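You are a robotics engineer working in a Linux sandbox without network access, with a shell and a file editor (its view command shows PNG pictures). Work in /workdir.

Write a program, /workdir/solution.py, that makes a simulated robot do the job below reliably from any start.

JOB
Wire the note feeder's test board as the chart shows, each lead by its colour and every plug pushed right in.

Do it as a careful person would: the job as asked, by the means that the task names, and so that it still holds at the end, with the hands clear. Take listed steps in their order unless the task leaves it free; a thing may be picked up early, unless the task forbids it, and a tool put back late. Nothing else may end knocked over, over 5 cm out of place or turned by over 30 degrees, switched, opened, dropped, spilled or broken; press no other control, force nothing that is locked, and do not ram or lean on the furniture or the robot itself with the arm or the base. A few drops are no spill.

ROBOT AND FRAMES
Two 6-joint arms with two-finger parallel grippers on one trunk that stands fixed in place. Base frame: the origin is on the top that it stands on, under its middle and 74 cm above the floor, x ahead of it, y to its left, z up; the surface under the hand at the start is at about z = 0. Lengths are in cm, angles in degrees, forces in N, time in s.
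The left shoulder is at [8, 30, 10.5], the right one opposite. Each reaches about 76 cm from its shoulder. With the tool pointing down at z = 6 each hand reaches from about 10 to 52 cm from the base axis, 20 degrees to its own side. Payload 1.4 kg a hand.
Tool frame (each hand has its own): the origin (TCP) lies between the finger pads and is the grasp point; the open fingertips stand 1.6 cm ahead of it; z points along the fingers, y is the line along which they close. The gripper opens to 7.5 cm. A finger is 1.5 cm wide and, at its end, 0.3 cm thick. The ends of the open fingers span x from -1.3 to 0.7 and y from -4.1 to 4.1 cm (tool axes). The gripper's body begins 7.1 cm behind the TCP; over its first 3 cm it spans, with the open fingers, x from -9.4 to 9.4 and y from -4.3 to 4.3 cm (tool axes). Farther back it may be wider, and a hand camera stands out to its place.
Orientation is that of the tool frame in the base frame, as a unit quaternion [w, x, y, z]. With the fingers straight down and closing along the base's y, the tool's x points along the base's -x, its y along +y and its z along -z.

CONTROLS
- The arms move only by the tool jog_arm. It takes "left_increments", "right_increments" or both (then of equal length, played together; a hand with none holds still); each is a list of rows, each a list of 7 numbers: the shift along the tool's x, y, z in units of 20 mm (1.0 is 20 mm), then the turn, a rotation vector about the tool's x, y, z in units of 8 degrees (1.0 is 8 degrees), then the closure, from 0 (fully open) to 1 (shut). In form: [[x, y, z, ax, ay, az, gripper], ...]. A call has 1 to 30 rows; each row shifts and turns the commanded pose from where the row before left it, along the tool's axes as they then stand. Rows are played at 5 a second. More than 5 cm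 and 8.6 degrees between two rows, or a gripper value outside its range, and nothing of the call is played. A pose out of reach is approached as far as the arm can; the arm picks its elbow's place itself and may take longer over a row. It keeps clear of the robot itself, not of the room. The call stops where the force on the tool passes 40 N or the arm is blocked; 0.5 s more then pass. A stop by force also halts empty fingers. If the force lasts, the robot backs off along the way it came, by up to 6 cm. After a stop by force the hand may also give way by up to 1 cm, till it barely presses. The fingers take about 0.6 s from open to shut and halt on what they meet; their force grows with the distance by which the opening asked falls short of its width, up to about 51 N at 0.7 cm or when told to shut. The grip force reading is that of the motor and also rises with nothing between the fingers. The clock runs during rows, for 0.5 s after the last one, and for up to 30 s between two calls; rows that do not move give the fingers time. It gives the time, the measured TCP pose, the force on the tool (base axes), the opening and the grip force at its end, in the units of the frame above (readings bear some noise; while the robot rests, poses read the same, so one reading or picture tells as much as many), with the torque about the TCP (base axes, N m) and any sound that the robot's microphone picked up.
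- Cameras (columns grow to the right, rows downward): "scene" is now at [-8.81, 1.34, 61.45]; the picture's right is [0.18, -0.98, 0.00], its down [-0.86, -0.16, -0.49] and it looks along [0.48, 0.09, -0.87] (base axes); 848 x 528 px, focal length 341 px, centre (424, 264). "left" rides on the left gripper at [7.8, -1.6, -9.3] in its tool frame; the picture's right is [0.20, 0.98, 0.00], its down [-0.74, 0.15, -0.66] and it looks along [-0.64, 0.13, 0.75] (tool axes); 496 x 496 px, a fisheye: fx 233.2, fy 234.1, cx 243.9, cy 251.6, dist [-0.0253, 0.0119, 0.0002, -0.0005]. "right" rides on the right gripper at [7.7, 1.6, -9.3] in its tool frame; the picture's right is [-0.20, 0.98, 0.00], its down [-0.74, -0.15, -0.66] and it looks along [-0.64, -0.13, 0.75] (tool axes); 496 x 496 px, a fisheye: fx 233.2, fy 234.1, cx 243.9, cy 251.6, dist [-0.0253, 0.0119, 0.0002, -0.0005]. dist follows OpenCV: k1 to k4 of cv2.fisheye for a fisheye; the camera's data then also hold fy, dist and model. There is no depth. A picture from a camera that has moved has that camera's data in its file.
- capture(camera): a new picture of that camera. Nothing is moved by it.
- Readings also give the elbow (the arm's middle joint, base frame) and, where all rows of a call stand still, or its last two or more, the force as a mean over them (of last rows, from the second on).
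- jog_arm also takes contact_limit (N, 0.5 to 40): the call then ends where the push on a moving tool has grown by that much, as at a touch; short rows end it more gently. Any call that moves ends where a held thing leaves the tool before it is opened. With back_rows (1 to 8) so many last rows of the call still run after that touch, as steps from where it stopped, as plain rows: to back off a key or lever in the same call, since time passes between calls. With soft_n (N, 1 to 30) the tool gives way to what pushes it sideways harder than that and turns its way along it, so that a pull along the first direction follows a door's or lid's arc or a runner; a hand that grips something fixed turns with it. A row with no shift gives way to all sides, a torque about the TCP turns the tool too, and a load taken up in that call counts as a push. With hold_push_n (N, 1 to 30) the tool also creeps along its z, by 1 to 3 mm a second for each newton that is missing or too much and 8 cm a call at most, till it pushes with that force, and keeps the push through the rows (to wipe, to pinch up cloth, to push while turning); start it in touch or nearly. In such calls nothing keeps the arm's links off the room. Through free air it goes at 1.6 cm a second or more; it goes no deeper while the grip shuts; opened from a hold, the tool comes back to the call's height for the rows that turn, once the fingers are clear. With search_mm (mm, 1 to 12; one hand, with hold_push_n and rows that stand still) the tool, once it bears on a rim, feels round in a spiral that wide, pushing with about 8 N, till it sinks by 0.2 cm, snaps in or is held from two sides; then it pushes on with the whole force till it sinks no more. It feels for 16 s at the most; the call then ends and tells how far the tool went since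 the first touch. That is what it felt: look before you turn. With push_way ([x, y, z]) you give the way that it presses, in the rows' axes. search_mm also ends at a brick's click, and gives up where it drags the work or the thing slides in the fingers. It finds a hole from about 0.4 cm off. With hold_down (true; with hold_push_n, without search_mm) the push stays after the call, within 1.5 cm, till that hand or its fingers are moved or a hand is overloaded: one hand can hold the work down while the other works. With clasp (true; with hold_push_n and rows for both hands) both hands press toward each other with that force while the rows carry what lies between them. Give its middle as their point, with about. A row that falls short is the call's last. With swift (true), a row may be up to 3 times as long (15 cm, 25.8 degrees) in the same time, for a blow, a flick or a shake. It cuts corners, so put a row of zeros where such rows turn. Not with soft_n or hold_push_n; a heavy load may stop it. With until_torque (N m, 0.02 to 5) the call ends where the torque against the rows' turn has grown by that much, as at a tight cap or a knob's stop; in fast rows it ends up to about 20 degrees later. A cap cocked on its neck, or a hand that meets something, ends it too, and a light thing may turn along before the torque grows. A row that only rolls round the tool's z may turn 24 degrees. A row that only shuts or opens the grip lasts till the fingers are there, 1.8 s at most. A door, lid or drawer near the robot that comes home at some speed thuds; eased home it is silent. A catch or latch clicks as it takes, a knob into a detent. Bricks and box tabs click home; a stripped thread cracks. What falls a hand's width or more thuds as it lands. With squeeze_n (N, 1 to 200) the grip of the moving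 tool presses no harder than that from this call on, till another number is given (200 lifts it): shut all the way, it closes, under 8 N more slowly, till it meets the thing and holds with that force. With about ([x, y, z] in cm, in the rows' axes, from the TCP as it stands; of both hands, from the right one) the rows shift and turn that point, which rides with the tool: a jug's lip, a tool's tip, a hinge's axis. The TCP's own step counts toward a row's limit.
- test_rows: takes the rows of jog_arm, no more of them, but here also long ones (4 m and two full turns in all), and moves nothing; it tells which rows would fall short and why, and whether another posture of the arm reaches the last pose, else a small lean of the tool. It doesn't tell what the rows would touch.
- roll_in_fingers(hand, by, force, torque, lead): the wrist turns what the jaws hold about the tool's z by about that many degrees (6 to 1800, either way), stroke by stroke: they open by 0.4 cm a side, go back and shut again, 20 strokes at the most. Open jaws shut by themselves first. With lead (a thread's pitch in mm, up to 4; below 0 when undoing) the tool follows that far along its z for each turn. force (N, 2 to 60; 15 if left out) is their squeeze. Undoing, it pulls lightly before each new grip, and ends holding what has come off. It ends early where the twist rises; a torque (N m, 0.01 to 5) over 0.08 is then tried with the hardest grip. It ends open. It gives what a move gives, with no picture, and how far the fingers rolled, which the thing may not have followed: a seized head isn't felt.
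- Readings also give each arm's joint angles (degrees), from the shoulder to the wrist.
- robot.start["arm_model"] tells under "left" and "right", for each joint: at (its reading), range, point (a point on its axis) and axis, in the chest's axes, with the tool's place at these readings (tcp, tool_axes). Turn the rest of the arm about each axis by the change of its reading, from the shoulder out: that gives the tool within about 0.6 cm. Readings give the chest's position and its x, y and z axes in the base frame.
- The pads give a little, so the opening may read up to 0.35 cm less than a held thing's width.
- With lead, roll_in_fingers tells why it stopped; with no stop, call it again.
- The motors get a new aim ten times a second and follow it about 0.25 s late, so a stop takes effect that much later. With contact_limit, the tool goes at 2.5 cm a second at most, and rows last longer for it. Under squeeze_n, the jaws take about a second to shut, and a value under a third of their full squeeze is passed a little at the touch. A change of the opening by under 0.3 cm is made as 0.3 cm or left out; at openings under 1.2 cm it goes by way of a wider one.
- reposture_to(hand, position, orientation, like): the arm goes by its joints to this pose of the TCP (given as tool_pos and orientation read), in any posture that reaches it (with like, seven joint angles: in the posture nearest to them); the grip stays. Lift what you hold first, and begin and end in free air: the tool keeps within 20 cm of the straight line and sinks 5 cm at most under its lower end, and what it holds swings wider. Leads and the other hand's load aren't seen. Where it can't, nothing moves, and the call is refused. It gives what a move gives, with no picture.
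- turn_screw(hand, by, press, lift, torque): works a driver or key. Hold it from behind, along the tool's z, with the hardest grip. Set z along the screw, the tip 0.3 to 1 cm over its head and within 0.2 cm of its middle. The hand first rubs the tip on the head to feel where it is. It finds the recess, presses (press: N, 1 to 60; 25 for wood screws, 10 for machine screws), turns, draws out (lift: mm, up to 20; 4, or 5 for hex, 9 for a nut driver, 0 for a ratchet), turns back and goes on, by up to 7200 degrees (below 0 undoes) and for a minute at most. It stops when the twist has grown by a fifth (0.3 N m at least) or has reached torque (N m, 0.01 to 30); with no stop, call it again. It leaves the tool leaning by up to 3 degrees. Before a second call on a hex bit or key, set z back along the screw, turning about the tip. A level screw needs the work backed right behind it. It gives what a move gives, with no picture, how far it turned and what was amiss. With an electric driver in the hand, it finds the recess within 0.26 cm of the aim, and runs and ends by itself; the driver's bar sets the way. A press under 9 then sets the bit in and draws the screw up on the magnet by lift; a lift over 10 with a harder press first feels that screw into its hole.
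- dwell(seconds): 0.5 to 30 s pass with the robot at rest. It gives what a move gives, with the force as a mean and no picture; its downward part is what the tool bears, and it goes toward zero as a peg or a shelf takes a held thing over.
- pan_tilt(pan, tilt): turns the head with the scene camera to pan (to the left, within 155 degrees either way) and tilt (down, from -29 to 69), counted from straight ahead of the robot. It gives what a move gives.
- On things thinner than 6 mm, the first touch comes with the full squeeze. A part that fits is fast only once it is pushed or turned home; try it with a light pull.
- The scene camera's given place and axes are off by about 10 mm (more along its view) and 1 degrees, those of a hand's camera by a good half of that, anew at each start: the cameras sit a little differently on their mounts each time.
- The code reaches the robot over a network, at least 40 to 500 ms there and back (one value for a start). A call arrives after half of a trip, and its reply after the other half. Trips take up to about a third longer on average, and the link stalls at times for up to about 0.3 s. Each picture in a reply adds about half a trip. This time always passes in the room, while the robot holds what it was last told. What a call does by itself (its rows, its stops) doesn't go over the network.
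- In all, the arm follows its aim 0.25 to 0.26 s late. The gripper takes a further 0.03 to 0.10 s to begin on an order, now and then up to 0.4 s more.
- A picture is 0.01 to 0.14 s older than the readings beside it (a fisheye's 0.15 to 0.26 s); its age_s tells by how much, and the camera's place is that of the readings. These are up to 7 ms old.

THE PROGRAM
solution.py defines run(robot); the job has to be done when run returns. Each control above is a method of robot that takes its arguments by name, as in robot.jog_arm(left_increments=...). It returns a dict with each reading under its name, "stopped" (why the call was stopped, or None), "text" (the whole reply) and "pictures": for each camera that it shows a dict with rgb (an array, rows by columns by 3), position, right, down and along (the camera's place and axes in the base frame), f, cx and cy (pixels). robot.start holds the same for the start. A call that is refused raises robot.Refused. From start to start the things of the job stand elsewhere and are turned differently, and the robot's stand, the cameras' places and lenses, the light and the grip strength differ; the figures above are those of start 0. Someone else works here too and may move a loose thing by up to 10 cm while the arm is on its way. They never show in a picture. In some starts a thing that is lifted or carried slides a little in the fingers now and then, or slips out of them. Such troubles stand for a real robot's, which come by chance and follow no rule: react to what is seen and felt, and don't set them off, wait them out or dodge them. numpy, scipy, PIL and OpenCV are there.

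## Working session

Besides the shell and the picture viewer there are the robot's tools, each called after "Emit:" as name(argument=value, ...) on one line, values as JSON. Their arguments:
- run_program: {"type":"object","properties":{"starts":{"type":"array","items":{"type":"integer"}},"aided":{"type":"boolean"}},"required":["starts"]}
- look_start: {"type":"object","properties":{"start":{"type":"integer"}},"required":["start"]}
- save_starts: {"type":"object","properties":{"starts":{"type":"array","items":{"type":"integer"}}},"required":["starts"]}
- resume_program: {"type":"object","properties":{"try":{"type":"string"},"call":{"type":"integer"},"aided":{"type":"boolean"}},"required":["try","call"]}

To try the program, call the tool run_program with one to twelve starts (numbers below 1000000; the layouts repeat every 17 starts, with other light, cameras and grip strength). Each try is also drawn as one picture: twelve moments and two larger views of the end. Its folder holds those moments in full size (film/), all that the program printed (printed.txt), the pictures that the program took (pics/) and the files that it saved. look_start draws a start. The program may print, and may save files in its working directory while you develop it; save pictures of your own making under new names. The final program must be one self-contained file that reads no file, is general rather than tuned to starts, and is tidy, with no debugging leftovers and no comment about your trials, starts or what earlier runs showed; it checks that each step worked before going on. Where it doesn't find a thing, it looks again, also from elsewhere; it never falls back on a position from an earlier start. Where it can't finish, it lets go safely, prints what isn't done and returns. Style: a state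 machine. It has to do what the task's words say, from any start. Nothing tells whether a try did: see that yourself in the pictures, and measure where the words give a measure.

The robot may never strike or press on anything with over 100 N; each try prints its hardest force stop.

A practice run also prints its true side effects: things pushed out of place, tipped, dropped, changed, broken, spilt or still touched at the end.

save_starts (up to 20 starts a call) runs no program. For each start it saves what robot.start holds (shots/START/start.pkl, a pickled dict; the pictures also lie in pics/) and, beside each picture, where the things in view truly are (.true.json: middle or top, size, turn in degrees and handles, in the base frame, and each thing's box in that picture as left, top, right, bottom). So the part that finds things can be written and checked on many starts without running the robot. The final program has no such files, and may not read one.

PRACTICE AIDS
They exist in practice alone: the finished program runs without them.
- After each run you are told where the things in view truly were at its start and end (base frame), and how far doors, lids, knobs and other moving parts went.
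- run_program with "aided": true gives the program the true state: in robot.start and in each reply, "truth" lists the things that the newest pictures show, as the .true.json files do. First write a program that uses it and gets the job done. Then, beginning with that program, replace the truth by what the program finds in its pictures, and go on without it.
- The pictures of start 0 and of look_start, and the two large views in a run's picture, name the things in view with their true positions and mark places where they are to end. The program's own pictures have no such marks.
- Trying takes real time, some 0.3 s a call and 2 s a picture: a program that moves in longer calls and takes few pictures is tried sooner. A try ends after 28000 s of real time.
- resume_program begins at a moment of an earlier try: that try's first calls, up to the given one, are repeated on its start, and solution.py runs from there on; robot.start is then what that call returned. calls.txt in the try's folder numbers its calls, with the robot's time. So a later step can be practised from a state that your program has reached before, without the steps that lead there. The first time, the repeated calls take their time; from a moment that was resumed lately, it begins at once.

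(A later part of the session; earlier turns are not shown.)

```bash
cd /workdir && wc -l src/* && cat src/a_head.py src/b_arm.py
```

```text
   74 src/a_head.py
  299 src/b_arm.py
  156 src/c_view.py
  183 src/d_board.py
  139 src/e_room.py
  193 src/f_plug.py
  671 src/g_job.py
 1715 total
"""Wire the note feeder's test board as its chart shows.

The left hand picks each plug up from above.  The right hand then holds it by the pin while the
left hand takes it again from behind, and the left hand pushes it into its socket.  Both hand
cameras are first calibrated on the board's sockets.

Lengths are in cm and forces in N.  Angles are in degrees, joint vectors in radians.  World poses
are those of the base frame, with the table top at z = 0.
"""
import functools
import itertools
import math

import cv2
import numpy as np
from scipy import ndimage
from scipy.optimize import least_squares
from scipy.spatial import ConvexHull, cKDTree
from scipy.spatial.transform import Rotation

UP = np.array([0.0, 0.0, 1.0])


class Setback(Exception):
    """A step did not work; the message says what was seen or felt."""


# ---------------------------------------------------------------------------------- geometry

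def unit(v):
    v = np.asarray(v, float)
    return v / np.linalg.norm(v, axis=-1, keepdims=True)


def cosd(angle):
    return math.cos(math.radians(angle))


def sind(angle):
    return math.sin(math.radians(angle))


def heading(yaw, rise=0.0):
    """Unit vector with this compass angle and this rise over the level."""
    return np.array([cosd(yaw) * cosd(rise), sind(yaw) * cosd(rise), sind(rise)])


def yaw_of(v):
    return math.degrees(math.atan2(v[1], v[0]))


def turn(rotvec):
    return cv2.Rodrigues(np.asarray(rotvec, float))[0]


def rotvec(R):
    return Rotation.from_matrix(R).as_rotvec()


def frame(z, x):
    """Axes with this z, and x as near to the given one as can be."""
    z = unit(z)
    x = unit(x - np.dot(x, z) * z)
    return np.column_stack([x, np.cross(z, x), z])


def at_height(point, z):
    return np.array([point[0], point[1], z])


def ramp(value, low, high):
    return np.clip((value - low) / (high - low), 0.0, 1.0)


# -------------------------------------------------------------------------------------- arms

JOINTS = [0, 1, 3, 4, 5, 6]                       # the readings list one joint that never moves
JOINT_STIFFNESS = np.array([80.0, 80, 80, 10, 10, 10])          # N m per radian
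JOINT_FRICTION = np.radians([0.3, 0.5, 0.5, 0.6, 0.5, 0.5])     # how far a motor trails its command
JOINT_PLAY = np.radians([0.15, 0.04, 0.04, 0.05, 0.07, 0.06])   # how far a link trails its motor
JOINT_SAG = np.array([0, 0.6, 0.2, 0.6, 0.7, 0.2])              # degrees with the hand's weight ...
SAG_LEVER = np.array([1, 40, 40, 15, 10, 4])                    # ... this far from the joint
HAND_MASS_CENTRE = np.array([-4.0, 0, -12])
WALL = -40.0                                      # y that nothing may pass: a wall stands beside the right arm
FULL_OPENING = 7.5
FINGER_APEX = np.array([0.57, 0.0, 1.55])         # the corner of a tip that its camera sees foremost ...
APEX_INSET = 0.17                                 # ... lies this far behind the pad


@functools.lru_cache
def hand_points(opening):
    """Points of the tool frame that outline fingers, gripper body, wrist and camera."""
    y = opening / 2
    flare = min(y + 2.5, 4.3)
    lines = [[(0.6, y + 0.3, 1.6), (1, y + 0.9, -1.8), (1.3, y + 2.8, -5.5), (0.5, 4.3, -7.1), (0, 4, -19)],
             [(-0.6, y + 0.3, 1.6), (-4, y + 1.5, -2.8), (-8.3, flare, -4.5), (-9.4, 4.3, -7.1), (-8, 4, -19)],
             [(0, y, 1.6), (-4, y, -2.8), (-8.3, min(y, 1), -4.5), (-9.4, 1, -7.1)],
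             [(-4, y + 1.5, -2.8), (-4.5, 4.6, -6), (-4.5, 4.6, -19)],
             [(0.5, 1, -9), (6.4, 1, -8), (9.2, 1, -8), (9.2, 1, -10.8)],
             [(6.4, 2.8, -8), (9.2, 2.8, -8), (9.2, 2.8, -10.8)]]
    side = np.vstack([np.linspace(a, b, 2 + int(math.dist(a, b) / 1.5))
                      for line in lines for a, b in zip(line, line[1:])])
    return np.vstack([side, side * (1, -1, 1)])


def box(xs, ys, zs):
    return np.array(list(itertools.product(xs, ys, zs)), float)


def gripper_solids(opening):
    """The two fingers and the gripper's body as convex solids in the tool frame."""
    tip, waist, root = box((-0.55, 0.6), (0, 0.3), [1.55]), box((-3, 0.9), (0, 1.0), [-1.8]), box((-6, 1.2), (0, 2.8), [-5.6])
    return [(np.vstack(part) + (0, opening / 2, 0)) * (1, side, 1) for part in ((tip, waist), (waist, root))
            for side in (1, -1)] + [box((-9.4, 1.0), (-4.6, 4.6), (-5.6, -20))]


class Chain:
    """One arm's kinematics as its motors report them."""

    def __init__(self, model, chest, chest_axes):
        axes = np.array(chest_axes).T
        self.home = np.radians(model["at"])[JOINTS]
        self.range = np.radians(model["range"])[JOINTS]
        self.points = np.array(model["point"])[JOINTS] @ axes.T + chest
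        self.axes = unit(np.array(model["axis"])[JOINTS] @ axes.T)
        self.cross = np.cross(np.eye(3), self.axes[:, None])
        self.tcp = axes @ model["tcp"] + chest
        self.tool = Rotation.from_matrix(axes @ np.array(model["tool_axes"]).T).as_matrix()

    def links(self, q):
        """Tool position and axes, joint places and axes, for one joint vector or a stack of them."""
        angles = (q - self.home)[..., None, None]
        turns = np.eye(3) + np.sin(angles) * self.cross + (1 - np.cos(angles)) * (self.cross @ self.cross)
        R, t, points, axes = np.broadcast_to(np.eye(3), (*q.shape[:-1], 3, 3)), np.zeros(3), [], []
        for i, (point, axis) in enumerate(zip(self.points, self.axes)):
            points.append(R @ point + t)
            axes.append(R @ axis)
            R = R @ turns[..., i, :, :]
            t = points[-1] - R @ point
        return R @ self.tcp + t, R @ self.tool, np.stack(points, -2), np.stack(axes, -2)

    def forward(self, q):
        return self.links(q)[:2]

    def levers(self, q, point, force):
        """Torque on each joint of a force at this point of the tool frame."""
        p, R, points, axes = self.links(q)
        return (axes * np.cross((p + R @ point)[..., None, :] - points, force)).sum(-1)

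    def inverse(self, p, R, q):
        """The joint angles near q that give this pose, or None."""
        weight = np.array([1, 1, 1, 15, 15, 15.0])
        for _ in range(30):
            here, tool, points, axes = self.links(q)
            error = weight * np.r_[p - here, cv2.Rodrigues(R @ tool.T)[0].ravel()]
            if np.linalg.norm(error) < 0.005:
                return q
            J = weight[:, None] * np.vstack([np.cross(axes, here - points).T, axes.T])
            step = J.T @ np.linalg.solve(J @ J.T + 0.3 * np.eye(6), error)
            q = q + step * min(1.0, 0.5 / np.abs(step).max())
        return None

    def margin(self, q):
        """Degrees to the nearest joint limit, or about as many till the elbow comes near the wall."""
        to_wall = 4 * (self.links(q)[2][..., 2, 1] - 4 - WALL)
        return np.minimum(np.degrees(np.minimum(q - self.range[:, 0], self.range[:, 1] - q).min(-1)), to_wall)


class Arm:
    """One arm: its readings, its calibration and the commands sent to it."""

    # Calibration vector: camera shift and turn, joint offsets, shift and turn of the base, sag.
    SPREAD = np.array([0.7] * 3 + [1.0] * 3 + [1.5] * 6 + [0.7, 0.7, 0.3] + [0.3] * 3 + [0.3] * 5)

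    def __init__(self, robot, name):
        start = robot.start
        self.robot, self.name = robot, name
        self.chain = Chain(start["arm_model"][name], start["chest position"], start["chest axes"])
        self.base = at_height(self.chain.points[0], 0.0)
        self.errors = np.zeros(len(self.SPREAD))
        self.q = self.chain.home
        self.read(start)
        self.aim = self.reading
        self.opening = FULL_OPENING
        self.load = None                          # the plug that the hand holds, in the tool frame
        p, R = self.chain.forward(self.reading)
        camera = View(start["pictures"][name])
        self.mount = R.T @ (camera.p - p), R.T @ camera.R
        self.cast = np.zeros(3)
        self.cast = View(start["pictures"][name], self).colour_cast()

    def read(self, reply):
        w, x, y, z = reply[self.name + "_orientation"]
        coarse = np.radians(reply[self.name + "_joint angles"])[JOINTS]
        fine = self.chain.inverse(np.array(reply[self.name + "_tool_pos"]),
                                  Rotation.from_quat([x, y, z, w]).as_matrix(), coarse)
        self.track(coarse if fine is None else fine)
        self.width = reply[self.name + "_width"]
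        self.force = np.array(reply[self.name + "_force"])

    def track(self, reading):
        """The links follow their motors once the play is taken up."""
        self.reading, self.q = reading, np.clip(self.q, reading - JOINT_PLAY, reading + JOINT_PLAY)

    def bends(self, q):
        """How far the joints truly stand from q: their offsets and their sag under the hand's weight."""
        sag = (JOINT_SAG + np.r_[0, self.errors[18:]]) / SAG_LEVER
        return np.radians(self.errors[6:12] + sag * self.chain.levers(q, HAND_MASS_CENTRE, -UP))

    def base_pose(self):
        R = turn(np.radians(self.errors[15:18]))
        return self.base + self.errors[12:15] - R @ self.base, R

    def pose(self, q=None):
        """Where the tool truly is at these joint readings (by default the present ones)."""
        q = self.q if q is None else q
        p, R = self.chain.forward(q + self.bends(q))
        shift, tilt = self.base_pose()
        return p @ tilt.T + shift, tilt @ R

    def camera_pose(self, q):
        p, R = self.pose(q)
        return p + R @ (self.mount[0] + self.errors[:3]), R @ turn(np.radians(self.errors[3:6])) @ self.mount[1]

    def place(self, point):
        """A point of the tool frame in the world."""
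        p, R = self.pose()
        return p + R @ point

    def outline(self, q=None, opening=None):
        """The hand's outline points in the world, for one joint vector or a stack of them."""
        p, R = self.pose(q)
        points = hand_points(self.opening if opening is None else opening)
        if self.load:
            points = np.vstack([points, self.load.tip])
        return p[..., None, :] + points @ np.swapaxes(R, -1, -2)

    def solve(self, p, R, near=None, margin=2.0):
        """Joint readings at which the tool truly has this pose, or None."""
        shift, tilt = self.base_pose()
        p, R = tilt.T @ (p - shift), tilt.T @ R
        if near is None:
            near = self.chain.home.copy()
            bearing = math.radians(yaw_of(p - 17 * R[:, 2] - self.base))
            near[0] = bearing * self.chain.axes[0, 2]
            twist = self.chain.forward(near)[1].T @ R
            near[5] -= math.atan2(twist[1, 0] - twist[0, 1], twist[0, 0] + twist[1, 1])
        q = self.chain.inverse(p, R, near)
        if q is None:
            return None
        q = (q - self.bends(q - self.bends(q)) + math.pi) % (2 * math.pi) - math.pi
        return q if self.chain.margin(q) >= margin else None

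    def posture(self, p, R, near=None):
        """Joint readings for a pose that has to be reached."""
        q = self.solve(p, R, near, margin=0.5)
        if q is None:
            raise Setback(f"the {self.name} arm cannot reach {np.round(p, 1)}")
        return q

    def need(self, p, R):
        """Joint readings for a pose close to the present one."""
        return self.posture(p, R, self.q)

    def give(self, q, force):
        """How far beyond q the joints must be commanded for the held pin to exert this force."""
        return self.chain.levers(q, self.load.tip, force) / 100 / JOINT_STIFFNESS

    def rows(self, path, speed):
        """jog_arm rows that take the commanded pose through these joint vectors."""
        rows, last = [], self.aim
        for goal in path:
            count = 1
            while True:
                poses = [self.chain.forward(last + (goal - last) * i / count) for i in range(count + 1)]
                steps = np.array([[*(Ra.T @ (b - a) / 2), *(np.degrees(rotvec(Ra.T @ Rb)) / 8)]
                                  for (a, Ra), (b, Rb) in zip(poses, poses[1:])])
                load = max(np.linalg.norm(steps[:, :3], axis=1).max() * 10 / speed,
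                           np.linalg.norm(steps[:, 3:], axis=1).max())
                if load <= 1:
                    break
                count = int(count * load) + 1
            rows += steps.tolist()
            last = goal
        return rows

    def send(self, rows, **options):
        """Play the rows; False if the arm was stopped or fell short."""
        closure = 1 - self.opening / FULL_OPENING
        for i in range(0, len(rows), 30):
            part = [[*map(float, row), float(closure)] for row in rows[i:i + 30]]
            reply = self.robot.jog_arm(**{self.name + "_increments": part}, **options)
            self.read(reply)
            if reply["stopped"] or any("out of reach" in key for key in reply):
                if reply["stopped"] or np.linalg.norm(self.force) < 10:
                    self.aim = self.reading
                return False
        return True

    def follow(self, path, speed=14.0, rest=1, **options):
        """Command these joint vectors in turn, at so many cm a second; False if stopped."""
        rows = self.rows(path, speed) + [[0.0] * 6] * rest
        self.aim = path[-1]
        return self.send(rows, **options)

    def lead(self, q, start):
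        """The command that brings the joints from start to q against their friction."""
        return q + (JOINT_FRICTION + JOINT_PLAY) * np.clip((q - start) / math.radians(0.25), -1, 1)

    def go(self, q, via=(), **options):
        """Move through free air to q; where the joints end up tells if the commanded pose has drifted."""
        origin, start = self.q, via[-1] if len(via) else self.q
        if not self.follow([*via, self.lead(q, start)], **options):
            self.follow([self.q + (origin - self.q) * min(1.0, 0.15 / (np.abs(origin - self.q).max() + 1e-6))], speed=6.0)
            raise Setback(f"the {self.name} arm was stopped on its way")
        self.aim = self.aim + 0.12 * np.clip(self.q - q, -0.015, 0.015) * (np.abs(q - start) > 0.05)

    def slide(self, p, R, speed=6.0, rest=2):
        """Move straight to this pose."""
        here = self.pose()[0]
        goal, via = self.need(p, R), []
        if math.dist(here, p) > 3:
            via = [self.need((here + p) / 2, self.pose((self.q + goal) / 2)[1])]
        self.go(goal, via, speed=speed, rest=rest)

    def settle(self, p, R, within=0.1):
        """Move straight to this pose and work off what friction leaves of the way."""
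        self.slide(p, R)
        goal = self.need(p, R)
        for _ in range(3):
            if math.dist(self.pose()[0], p) < within:
                break
            short = goal - self.q
            onward = np.abs(self.aim - self.reading) > 0.4 * JOINT_FRICTION
            onward &= np.sign(self.aim - self.reading) == np.sign(short)
            aim = np.where(onward, self.aim + short, goal + (0.85 * JOINT_FRICTION + JOINT_PLAY) * np.sign(short))
            self.follow([np.where(np.abs(short) > np.radians([0.06, 0.06, 0.08, 0.12, 0.12, 0.4]), aim, self.aim)], rest=2)
            note("      settle", np.degrees(short), np.degrees(goal - self.q), self.pose()[0] - p)  #D

    def withdraw(self, distance, way=None):
        """Move the hand straight back, or along way, as far toward this distance as the arm can."""
        p, R = self.pose()
        for share in (1.0, 0.7, 0.4):
            goal = self.solve(p + share * distance * (-R[:, 2] if way is None else way), R, self.q, margin=0.5)
            if goal is not None:
                self.follow([self.lead(goal, self.q)], speed=8.0, rest=0)
                return

    def wait(self):
        """Come to rest and take new readings."""
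        self.send([[0.0] * 6])

    def grip(self, opening):
        self.opening = opening
        self.wait()

    def let_go(self, opening=2.4, distance=4.0):
        self.grip(opening)
        self.load = None
        self.withdraw(distance)

    @property
    def holds(self):
        return self.load is not None and self.width > 0.1

    def look(self):
        return View(self.robot.capture(camera=self.name)["pictures"][self.name], self)

    def solids(self):
        p, R = self.pose()
        return [p + solid @ R.T for solid in gripper_solids(self.width)]
```

```bash
cd /workdir && cat src/c_view.py src/d_board.py
```

```text
# ----------------------------------------------------------------------------------- cameras

TABLE_COLOUR = np.array([4.65, 0.0, 0.18])        # in the terms of View.logs, under plain light


class View:
    """A picture with its camera; a hand camera's pose comes from the arm's calibration."""

    def __init__(self, picture, arm=None):
        self.rgb = picture["rgb"]
        self.focal = np.array([picture["f"], picture.get("fy", picture["f"])])
        self.centre = np.array([picture["cx"], picture["cy"]])
        self.dist = picture["dist"] if picture.get("model") == "fisheye" else None
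        self.p = np.array(picture["position"], float)
        self.R = Rotation.from_matrix(np.column_stack([picture[k] for k in ("right", "down", "along")])).as_matrix()
        self.arm, self.cache = arm, {}
        self.tag = picture.get('tag')  #D
        if arm:
            tool = self.R @ arm.mount[1].T
            reading = arm.chain.inverse(self.p - tool @ arm.mount[0], tool, arm.reading)
            arm.track(arm.reading if reading is None else reading)
            self.q, self.width = arm.q, arm.width
            self.update()

    def update(self):
        self.p, self.R = self.arm.camera_pose(self.q)

    def bend(self, angle):
        return 1 + sum(k * angle ** (2 * i + 2) for i, k in enumerate(self.dist))

    def project(self, points):
        local = (points - self.p) @ self.R
        if self.dist is None:
            return local[..., :2] / np.maximum(local[..., 2:], 1e-3) * self.focal + self.centre
        radius = np.maximum(np.linalg.norm(local[..., :2], axis=-1, keepdims=True), 1e-9)
        angle = np.minimum(np.arctan2(radius, local[..., 2:]), 1.5)
        return local[..., :2] / radius * angle * self.bend(angle) * self.focal + self.centre

    def ray(self, pixels):
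        flat = (np.asarray(pixels, float) - self.centre) / self.focal
        if self.dist is None:
            return unit(np.concatenate([flat, np.ones_like(flat[..., :1])], -1)) @ self.R.T
        radius = np.maximum(np.linalg.norm(flat, axis=-1, keepdims=True), 1e-9)
        angle = radius
        for _ in range(5):
            angle = radius / self.bend(angle)
        return np.concatenate([flat / radius * np.sin(angle), np.cos(angle)], -1) @ self.R.T

    def hit(self, pixels, z):
        """Where the rays through these pixels meet the level z."""
        ray = self.ray(pixels)
        return self.p + ray * (z - self.p[2]) / ray[..., 2:]

    def sample(self, image, points):
        where = self.project(points).astype(np.float32)
        return cv2.remap(image, where[..., 0], where[..., 1], cv2.INTER_LINEAR)

    def level(self, image, centre, reach, step):
        """The image as seen from above on the level of centre; rows run along y, columns along x."""
        return self.sample(image, level_grid(centre, reach, step))

    def cached(self, key, make):
        if key not in self.cache:
            self.cache[key] = make()
        return self.cache[key]

    def logs(self):
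        """Log brightness of green, and the log ratios red to green and green to blue."""
        def make():
            red, green, blue = cv2.split(np.log(cv2.GaussianBlur(self.rgb.astype(np.float32), (0, 0), 0.6) + 8))
            return np.array([green, red - green, green - blue]) - np.float32(self.arm.cast if self.arm else 0).reshape(-1, 1, 1)
        return self.cached("logs", make)

    def colour_cast(self):
        """How far the table, the least red of the large things in view, is from its plain colour."""
        logs = self.logs()[:, self.clear() > 0]
        logs = logs[:, (logs[0] > 4) & (logs[2] > -0.05)]
        return np.median(logs[:, logs[1] < np.percentile(logs[1], 3) + 0.07], 1) - TABLE_COLOUR

    def hue(self, colour):
        """For each pixel, from 0 to 1, how much it has this lead colour."""
        def make():
            level, rg, gb = self.logs()
            if colour == "red":
                return ramp(rg - 0.5 * gb, 0.15, 0.75)
            if colour == "yellow":
                return ramp(gb - np.abs(rg), 0.38, 1.1)
            if colour == "blue":
                return ramp(-rg - gb, -0.1, 0.6)
            not_green = cv2.GaussianBlur(rg - 0.42 * gb, (0, 0), 0.7)
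            return ramp(not_green, -0.04, 0.03) * ramp(level, 4.65, 4.2) * ramp(np.hypot(rg - 0.12, gb - 0.17), 0.36, 0.22)
        return self.cached(colour, make)

    def edges(self):
        """At twice the size, the colour gradient's products xx, xy and yy, as shares of the strongest nearby."""
        def make():
            large = cv2.GaussianBlur(cv2.resize(self.rgb.astype(np.float32), None, fx=2, fy=2, interpolation=cv2.INTER_CUBIC), (0, 0), 1.0)
            dy, dx = np.gradient(large, axis=(0, 1))
            products = np.dstack([(a * b).sum(2) for a, b in ((dx, dx), (dx, dy), (dy, dy))])
            return products / (cv2.dilate(products[..., 0] + products[..., 2], np.ones((5, 5))) + 8)[..., None]
        return self.cached("edges", make)

    def crosses(self, points, solid, margin, until):
        """Whether the lines of sight to these points enter the convex solid before that share of their length."""
        faces = ConvexHull(solid).equations
        rate = (points - self.p) @ faces[:, :3].T
        share = (margin - faces[:, :3] @ self.p - faces[:, 3]) / np.where(rate == 0, 1e-9, rate)
        return np.where(rate < 0, share, 0.0).max(1) < np.where(rate < 0, until, share).min(1).clip(None, until)

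    def own_solids(self):
        p, R = self.arm.pose(self.q)
        return [p + solid @ R.T for solid in gripper_solids(self.width)]

    def sees(self, points, screens=()):
        """Whether these points lie in the picture, hidden neither by the camera's own hand nor by the screens."""
        free = np.linalg.norm(self.project(points) - self.centre, axis=1) < 0.49 * self.rgb.shape[1]
        for solids, margin in ((self.own_solids(), 0.0), (screens, 0.1)):
            for solid in solids:
                free &= ~self.crosses(points, solid, margin, 0.98)
        return free

    def hidden(self, solids, border=0):
        """Mask of the pixels that these convex solids cover, widened by so many pixels."""
        mask = np.zeros(self.rgb.shape[:2], np.uint8)
        for corners in solids:
            edges = np.array([np.linspace(a, b, 5) for a, b in itertools.combinations(corners, 2)])
            cv2.fillConvexPoly(mask, cv2.convexHull(self.project(edges.reshape(-1, 3)).round().astype(np.int32)), 1)
        return cv2.dilate(mask, np.ones((2 * border + 1, 2 * border + 1), np.uint8))

    def clear(self):
        """1 where the picture shows the room, 0 on the camera's own gripper and outside its lens."""
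        def make():
            if self.arm is None:
                return np.ones(self.rgb.shape[:2], np.float32)
            own = self.hidden(self.own_solids(), 1)
            rows, columns = np.indices(own.shape)
            lens = np.hypot(columns - self.centre[0], rows - self.centre[1]) < 0.495 * own.shape[1]
            return (lens & (own == 0)).astype(np.float32)
        return self.cached("clear", make)


def level_grid(centre, reach, step):
    ticks = np.arange(-round(reach / step), round(reach / step) + 1) * step
    x, y = np.meshgrid(ticks, ticks)
    return centre + np.stack([x, y, 0 * x], -1)


def peak(scores):
    """Row and column of the highest score, to a fraction of a cell; None at the border."""
    j, i = np.unravel_index(scores.argmax(), scores.shape)
    if not (0 < j < scores.shape[0] - 1 and 0 < i < scores.shape[1] - 1):
        return None
    lines = scores[j - 1:j + 2, i], scores[j, i - 1:i + 2]
    return np.array([j, i]) + [(a - c) / min(2 * (a + c - 2 * b), -1e-9) for a, b, c in lines]


# --------------------------------------------------------------------------- board and chart

BOARD_HALF = np.array([18.0, 10.5])
BOARD_TOP = 2.7
BLOCK_HALF = np.array([5.15, 1.3])
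BLOCK_TOP = 4.7
BLOCKS = [(u, v) for v in (3, -3) for u in (-9, 9)]
SOCKETS = {"BATTERY +": (-11, 3), "BATTERY -": (-7, 3), "MOTOR -": (7, 3), "MOTOR +": (11, 3),
           "SWITCH IN": (-11, -3), "SWITCH OUT": (-7, -3), "BUTTON IN": (7, -3), "BUTTON OUT": (11, -3)}
RING_RADIUS = 0.62
COLOURS = ("red", "yellow", "black", "blue")


class Board:
    """The board's pose: u runs to its right, v to its far side."""

    def __init__(self, x, y, yaw):
        self.centre, self.yaw = np.array([x, y, 0.0]), yaw
        self.axes = np.column_stack([heading(yaw), heading(yaw + 90), UP])

    def point(self, u, v, z=0.0):
        return self.centre + self.axes @ (u, v, z)

    def local(self, points):
        return (points - self.centre) @ self.axes

    def socket(self, name):
        return self.point(*SOCKETS[name], BLOCK_TOP)

    def fitted(self, view, rings):
        """This pose set right by the socket rings that the view shows at these pixels."""
        def misses(change):
            board = Board(*(np.r_[self.centre[:2], self.yaw] + change))
            return np.concatenate([change / 8] + [board.socket(name) - view.hit(rings[name], BLOCK_TOP) for name in rings])

        return Board(*(np.r_[self.centre[:2], self.yaw] + least_squares(misses, np.zeros(3)).x))

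    def beyond(self, points):
        """How far points lie outside the board's outline; below 0 over the board."""
        return (np.abs(self.local(points)[..., :2]) - BOARD_HALF).max(-1)

    def beyond_blocks(self, points):
        local = self.local(points)[..., None, :2]
        return (np.abs(local - BLOCKS) - BLOCK_HALF).max(-1).min(-1)


def locate_board(view, centre, reach, yaws):
    """Match the orange top and the four white blocks; gives the best pose and a score up to 1."""
    step, half = 0.3, 23.1
    _, rg, gb = view.logs()
    warmth = np.clip(rg + gb, 0.05, 0.9)
    seen = view.level(warmth, centre, reach + 15, 1.0)[view.level(view.clear(), centre, reach + 15, 1.0) > 0.9]
    if seen.size < 100:
        return None, 0.0
    divide = seen.mean()
    for _ in range(5):
        divide = (seen[seen >= divide].mean() + seen[seen <= divide].mean()) / 2
    orange = np.clip((warmth - divide) / (0.3 * divide), -1, 1) * view.clear()
    maps = [view.level(orange, at_height(centre, z), reach + half, step) for z in (BOARD_TOP, BLOCK_TOP)]
    grid, best = level_grid(np.zeros(3), half, step), (-1.0, None)
    for yaw in yaws:
        board = Board(0, 0, yaw)
        edge, block = board.beyond(grid), board.beyond_blocks(grid)
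        score = 0
        for image, (plus, minus) in zip(maps, (((edge < 0) & (edge > -2), (edge > 0) & (edge < 2)),
                                               ((block > 0.3) & (block < 1.8), block < 0))):
            pattern = (plus / plus.sum() - minus / minus.sum()).astype(np.float32)
            score = score + cv2.matchTemplate(image, pattern, cv2.TM_CCORR) / 4
        j, i = np.unravel_index(score.argmax(), score.shape)
        if score[j, i] > best[0]:
            x, y, _ = level_grid(centre, reach, step)[j, i]
            best = float(score[j, i]), Board(x, y, yaw)
    return best[1], best[0]


def find_ring(view, where, reach):
    """The pixel of the socket ring within reach of this place, or None."""
    step, half = 0.04, 0.88
    radius = np.linalg.norm(level_grid(np.zeros(3), half, step), axis=-1)
    pattern = ramp(radius, RING_RADIUS - 0.06, RING_RADIUS + 0.06).astype(np.float32)
    green = view.level(view.rgb[..., 1].astype(np.float32), where, reach + half, step)
    scores = cv2.matchTemplate(green, pattern, cv2.TM_CCOEFF_NORMED)
    cell = peak(scores)
    if cell is None or scores.max() < 0.75:
        return None
    point = where + step * np.r_[cell[::-1] - scores.shape[0] // 2, 0]
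    return view.project(point) if view.level(view.clear(), point, half, 0.2).min() > 0.5 else None


def find_rings(view, board, reach, names=SOCKETS):
    found = {name: find_ring(view, board.socket(name), reach) for name in names}
    return {name: pixel for name, pixel in found.items() if pixel is not None}


def fingertip_points(view):
    p, R = view.arm.pose(view.q)
    return p + np.array([FINGER_APEX + (0, side * (view.width / 2 + APEX_INSET), 0) for side in (-1, 1)]) @ R.T


def find_fingertips(views):
    """Pixels of the two fingertips, which stay dark and in place while the room behind them changes."""
    bright = np.percentile([view.rgb[..., 1] for view in views], 80, axis=0).astype(np.float32)
    left, top = views[0].project(fingertip_points(views[0])).mean(0).round().astype(int) - (95, 40)
    window = cv2.resize(bright[top:top + 75, left:left + 190], None, fx=4, fy=4, interpolation=cv2.INTER_CUBIC)
    labels, _ = ndimage.label(window < (np.percentile(window[-40:], 10) + np.percentile(window, 60)) / 2)
    found, sizes = np.unique(labels[-1][labels[-1] > 0], return_counts=True)
    if len(found) < 2:
        return None
    tips = []
    for label in found[np.argsort(sizes)[-2:]]:
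        rows, columns = np.nonzero(labels == label)
        tips.append((columns[rows <= rows.min() + 5].mean(), rows.min()))
    return (np.array(sorted(tips)) - 1.5) / 4 + (left, top)


def calibrate(arm, sightings, fingertips, board, move_board):
    """Fit the arm's errors (and the board's pose) to the rings seen; gives the board and the misses in pixels."""
    count, first = len(arm.errors), sightings[0][0]

    def unpack(x):
        arm.errors = x[:count] * arm.SPREAD
        return Board(*(np.r_[board.centre[:2], board.yaw] + x[count:])) if move_board else board

    def misses(x):
        placed, out = unpack(x), []
        for view, rings in sightings:
            view.update()
            out.append(view.project(np.array([placed.socket(name) for name in rings])) - list(rings.values()))
        return np.vstack(out)

    def residuals(x):
        miss = misses(x) / 0.7
        tips = (first.project(fingertip_points(first)) - fingertips) / 0.2
        return np.r_[(miss / (1 + (miss ** 2).sum(1, keepdims=True) / 6) ** 0.3).ravel(), tips.ravel(), x[:count]]

    x = least_squares(residuals, np.r_[arm.errors / arm.SPREAD, np.zeros(3 * move_board)], max_nfev=25).x
    return unpack(x), np.linalg.norm(misses(x), axis=1)


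def fit_arm(arm, views, board, move_board):
    """Calibrate the arm from these views of the board; gives the board's pose."""
    fingertips = find_fingertips(views)
    rough = [locate_board(view, board.centre, 6, board.yaw + np.arange(-8, 9, 2))[0] for view in views]
    rings = [find_rings(view, pose, 1.5) if pose else {} for view, pose in zip(views, rough)]
    for least in (4, 2, 2):
        sightings = [(view, seen) for view, seen in zip(views, rings) if len(seen) >= least]
        if fingertips is None or len(sightings) < len(views) / 2:
            raise Setback(f"the {arm.name} camera did not show enough of the sockets and its fingertips")
        board, misses = calibrate(arm, sightings, fingertips, board, move_board)
        for view in views:
            view.update()
        rings = [find_rings(view, board, 0.5) for view in views]
    note("  calibrated", arm.name, len(sightings), len(misses), np.sqrt(np.mean(misses ** 2)), arm.errors)  #D
    if len(sightings) < 0.75 * len(views) or np.median(misses) > 1.2:
        raise Setback(f"the {arm.name} camera's views of the sockets do not agree")
    return board


def read_chart(view):
    """The sockets of each lead's colour and the pose of the chart's foot, or None."""
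    level, rg, gb = view.logs()
    discs = np.float32([[(0.502 + u / 36, 0.5 - v / 12.8) for u, v in SOCKETS.values()]])
    for warmth in np.arange(0.3, 0.75, 0.05):
        for outline in cv2.findContours(np.uint8(rg + gb > warmth), cv2.RETR_LIST, cv2.CHAIN_APPROX_SIMPLE)[0]:
            hull = cv2.convexHull(outline)
            panel = np.float32(cv2.approxPolyDP(hull, 0.02 * cv2.arcLength(hull, True), True)[:, 0])
            if len(panel) != 4 or cv2.contourArea(outline) < max(4000, 0.9 * cv2.contourArea(panel)):
                continue
            panel = panel if cv2.contourArea(panel, True) > 0 else panel[::-1]
            panel = np.roll(panel, -panel.sum(1).argmin(), 0)
            to_picture = cv2.getPerspectiveTransform(np.float32([(0, 0), (1, 0), (1, 1), (0, 1)]), panel)
            wiring = {colour: [] for colour in COLOURS}
            for name, (x, y) in zip(SOCKETS, cv2.perspectiveTransform(discs, to_picture)[0].round().astype(int)):
                shares = {colour: view.hue(colour)[y, x] for colour in COLOURS if colour != "black"}
                shares["black"] = 0.5 * (level[y, x] < np.median(level[y - 8:y + 9, x - 8:x + 9]) - 0.5)
                if max(shares.values()) >= 0.5:
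                    wiring[max(shares, key=shares.get)].append(name)
            if all(len(ends) == 2 for ends in wiring.values()):
                right, left = view.hit(panel[2:], 1.4)
                return wiring, Board(*(left + right)[:2] / 2, yaw_of(right - left))
    return None
```

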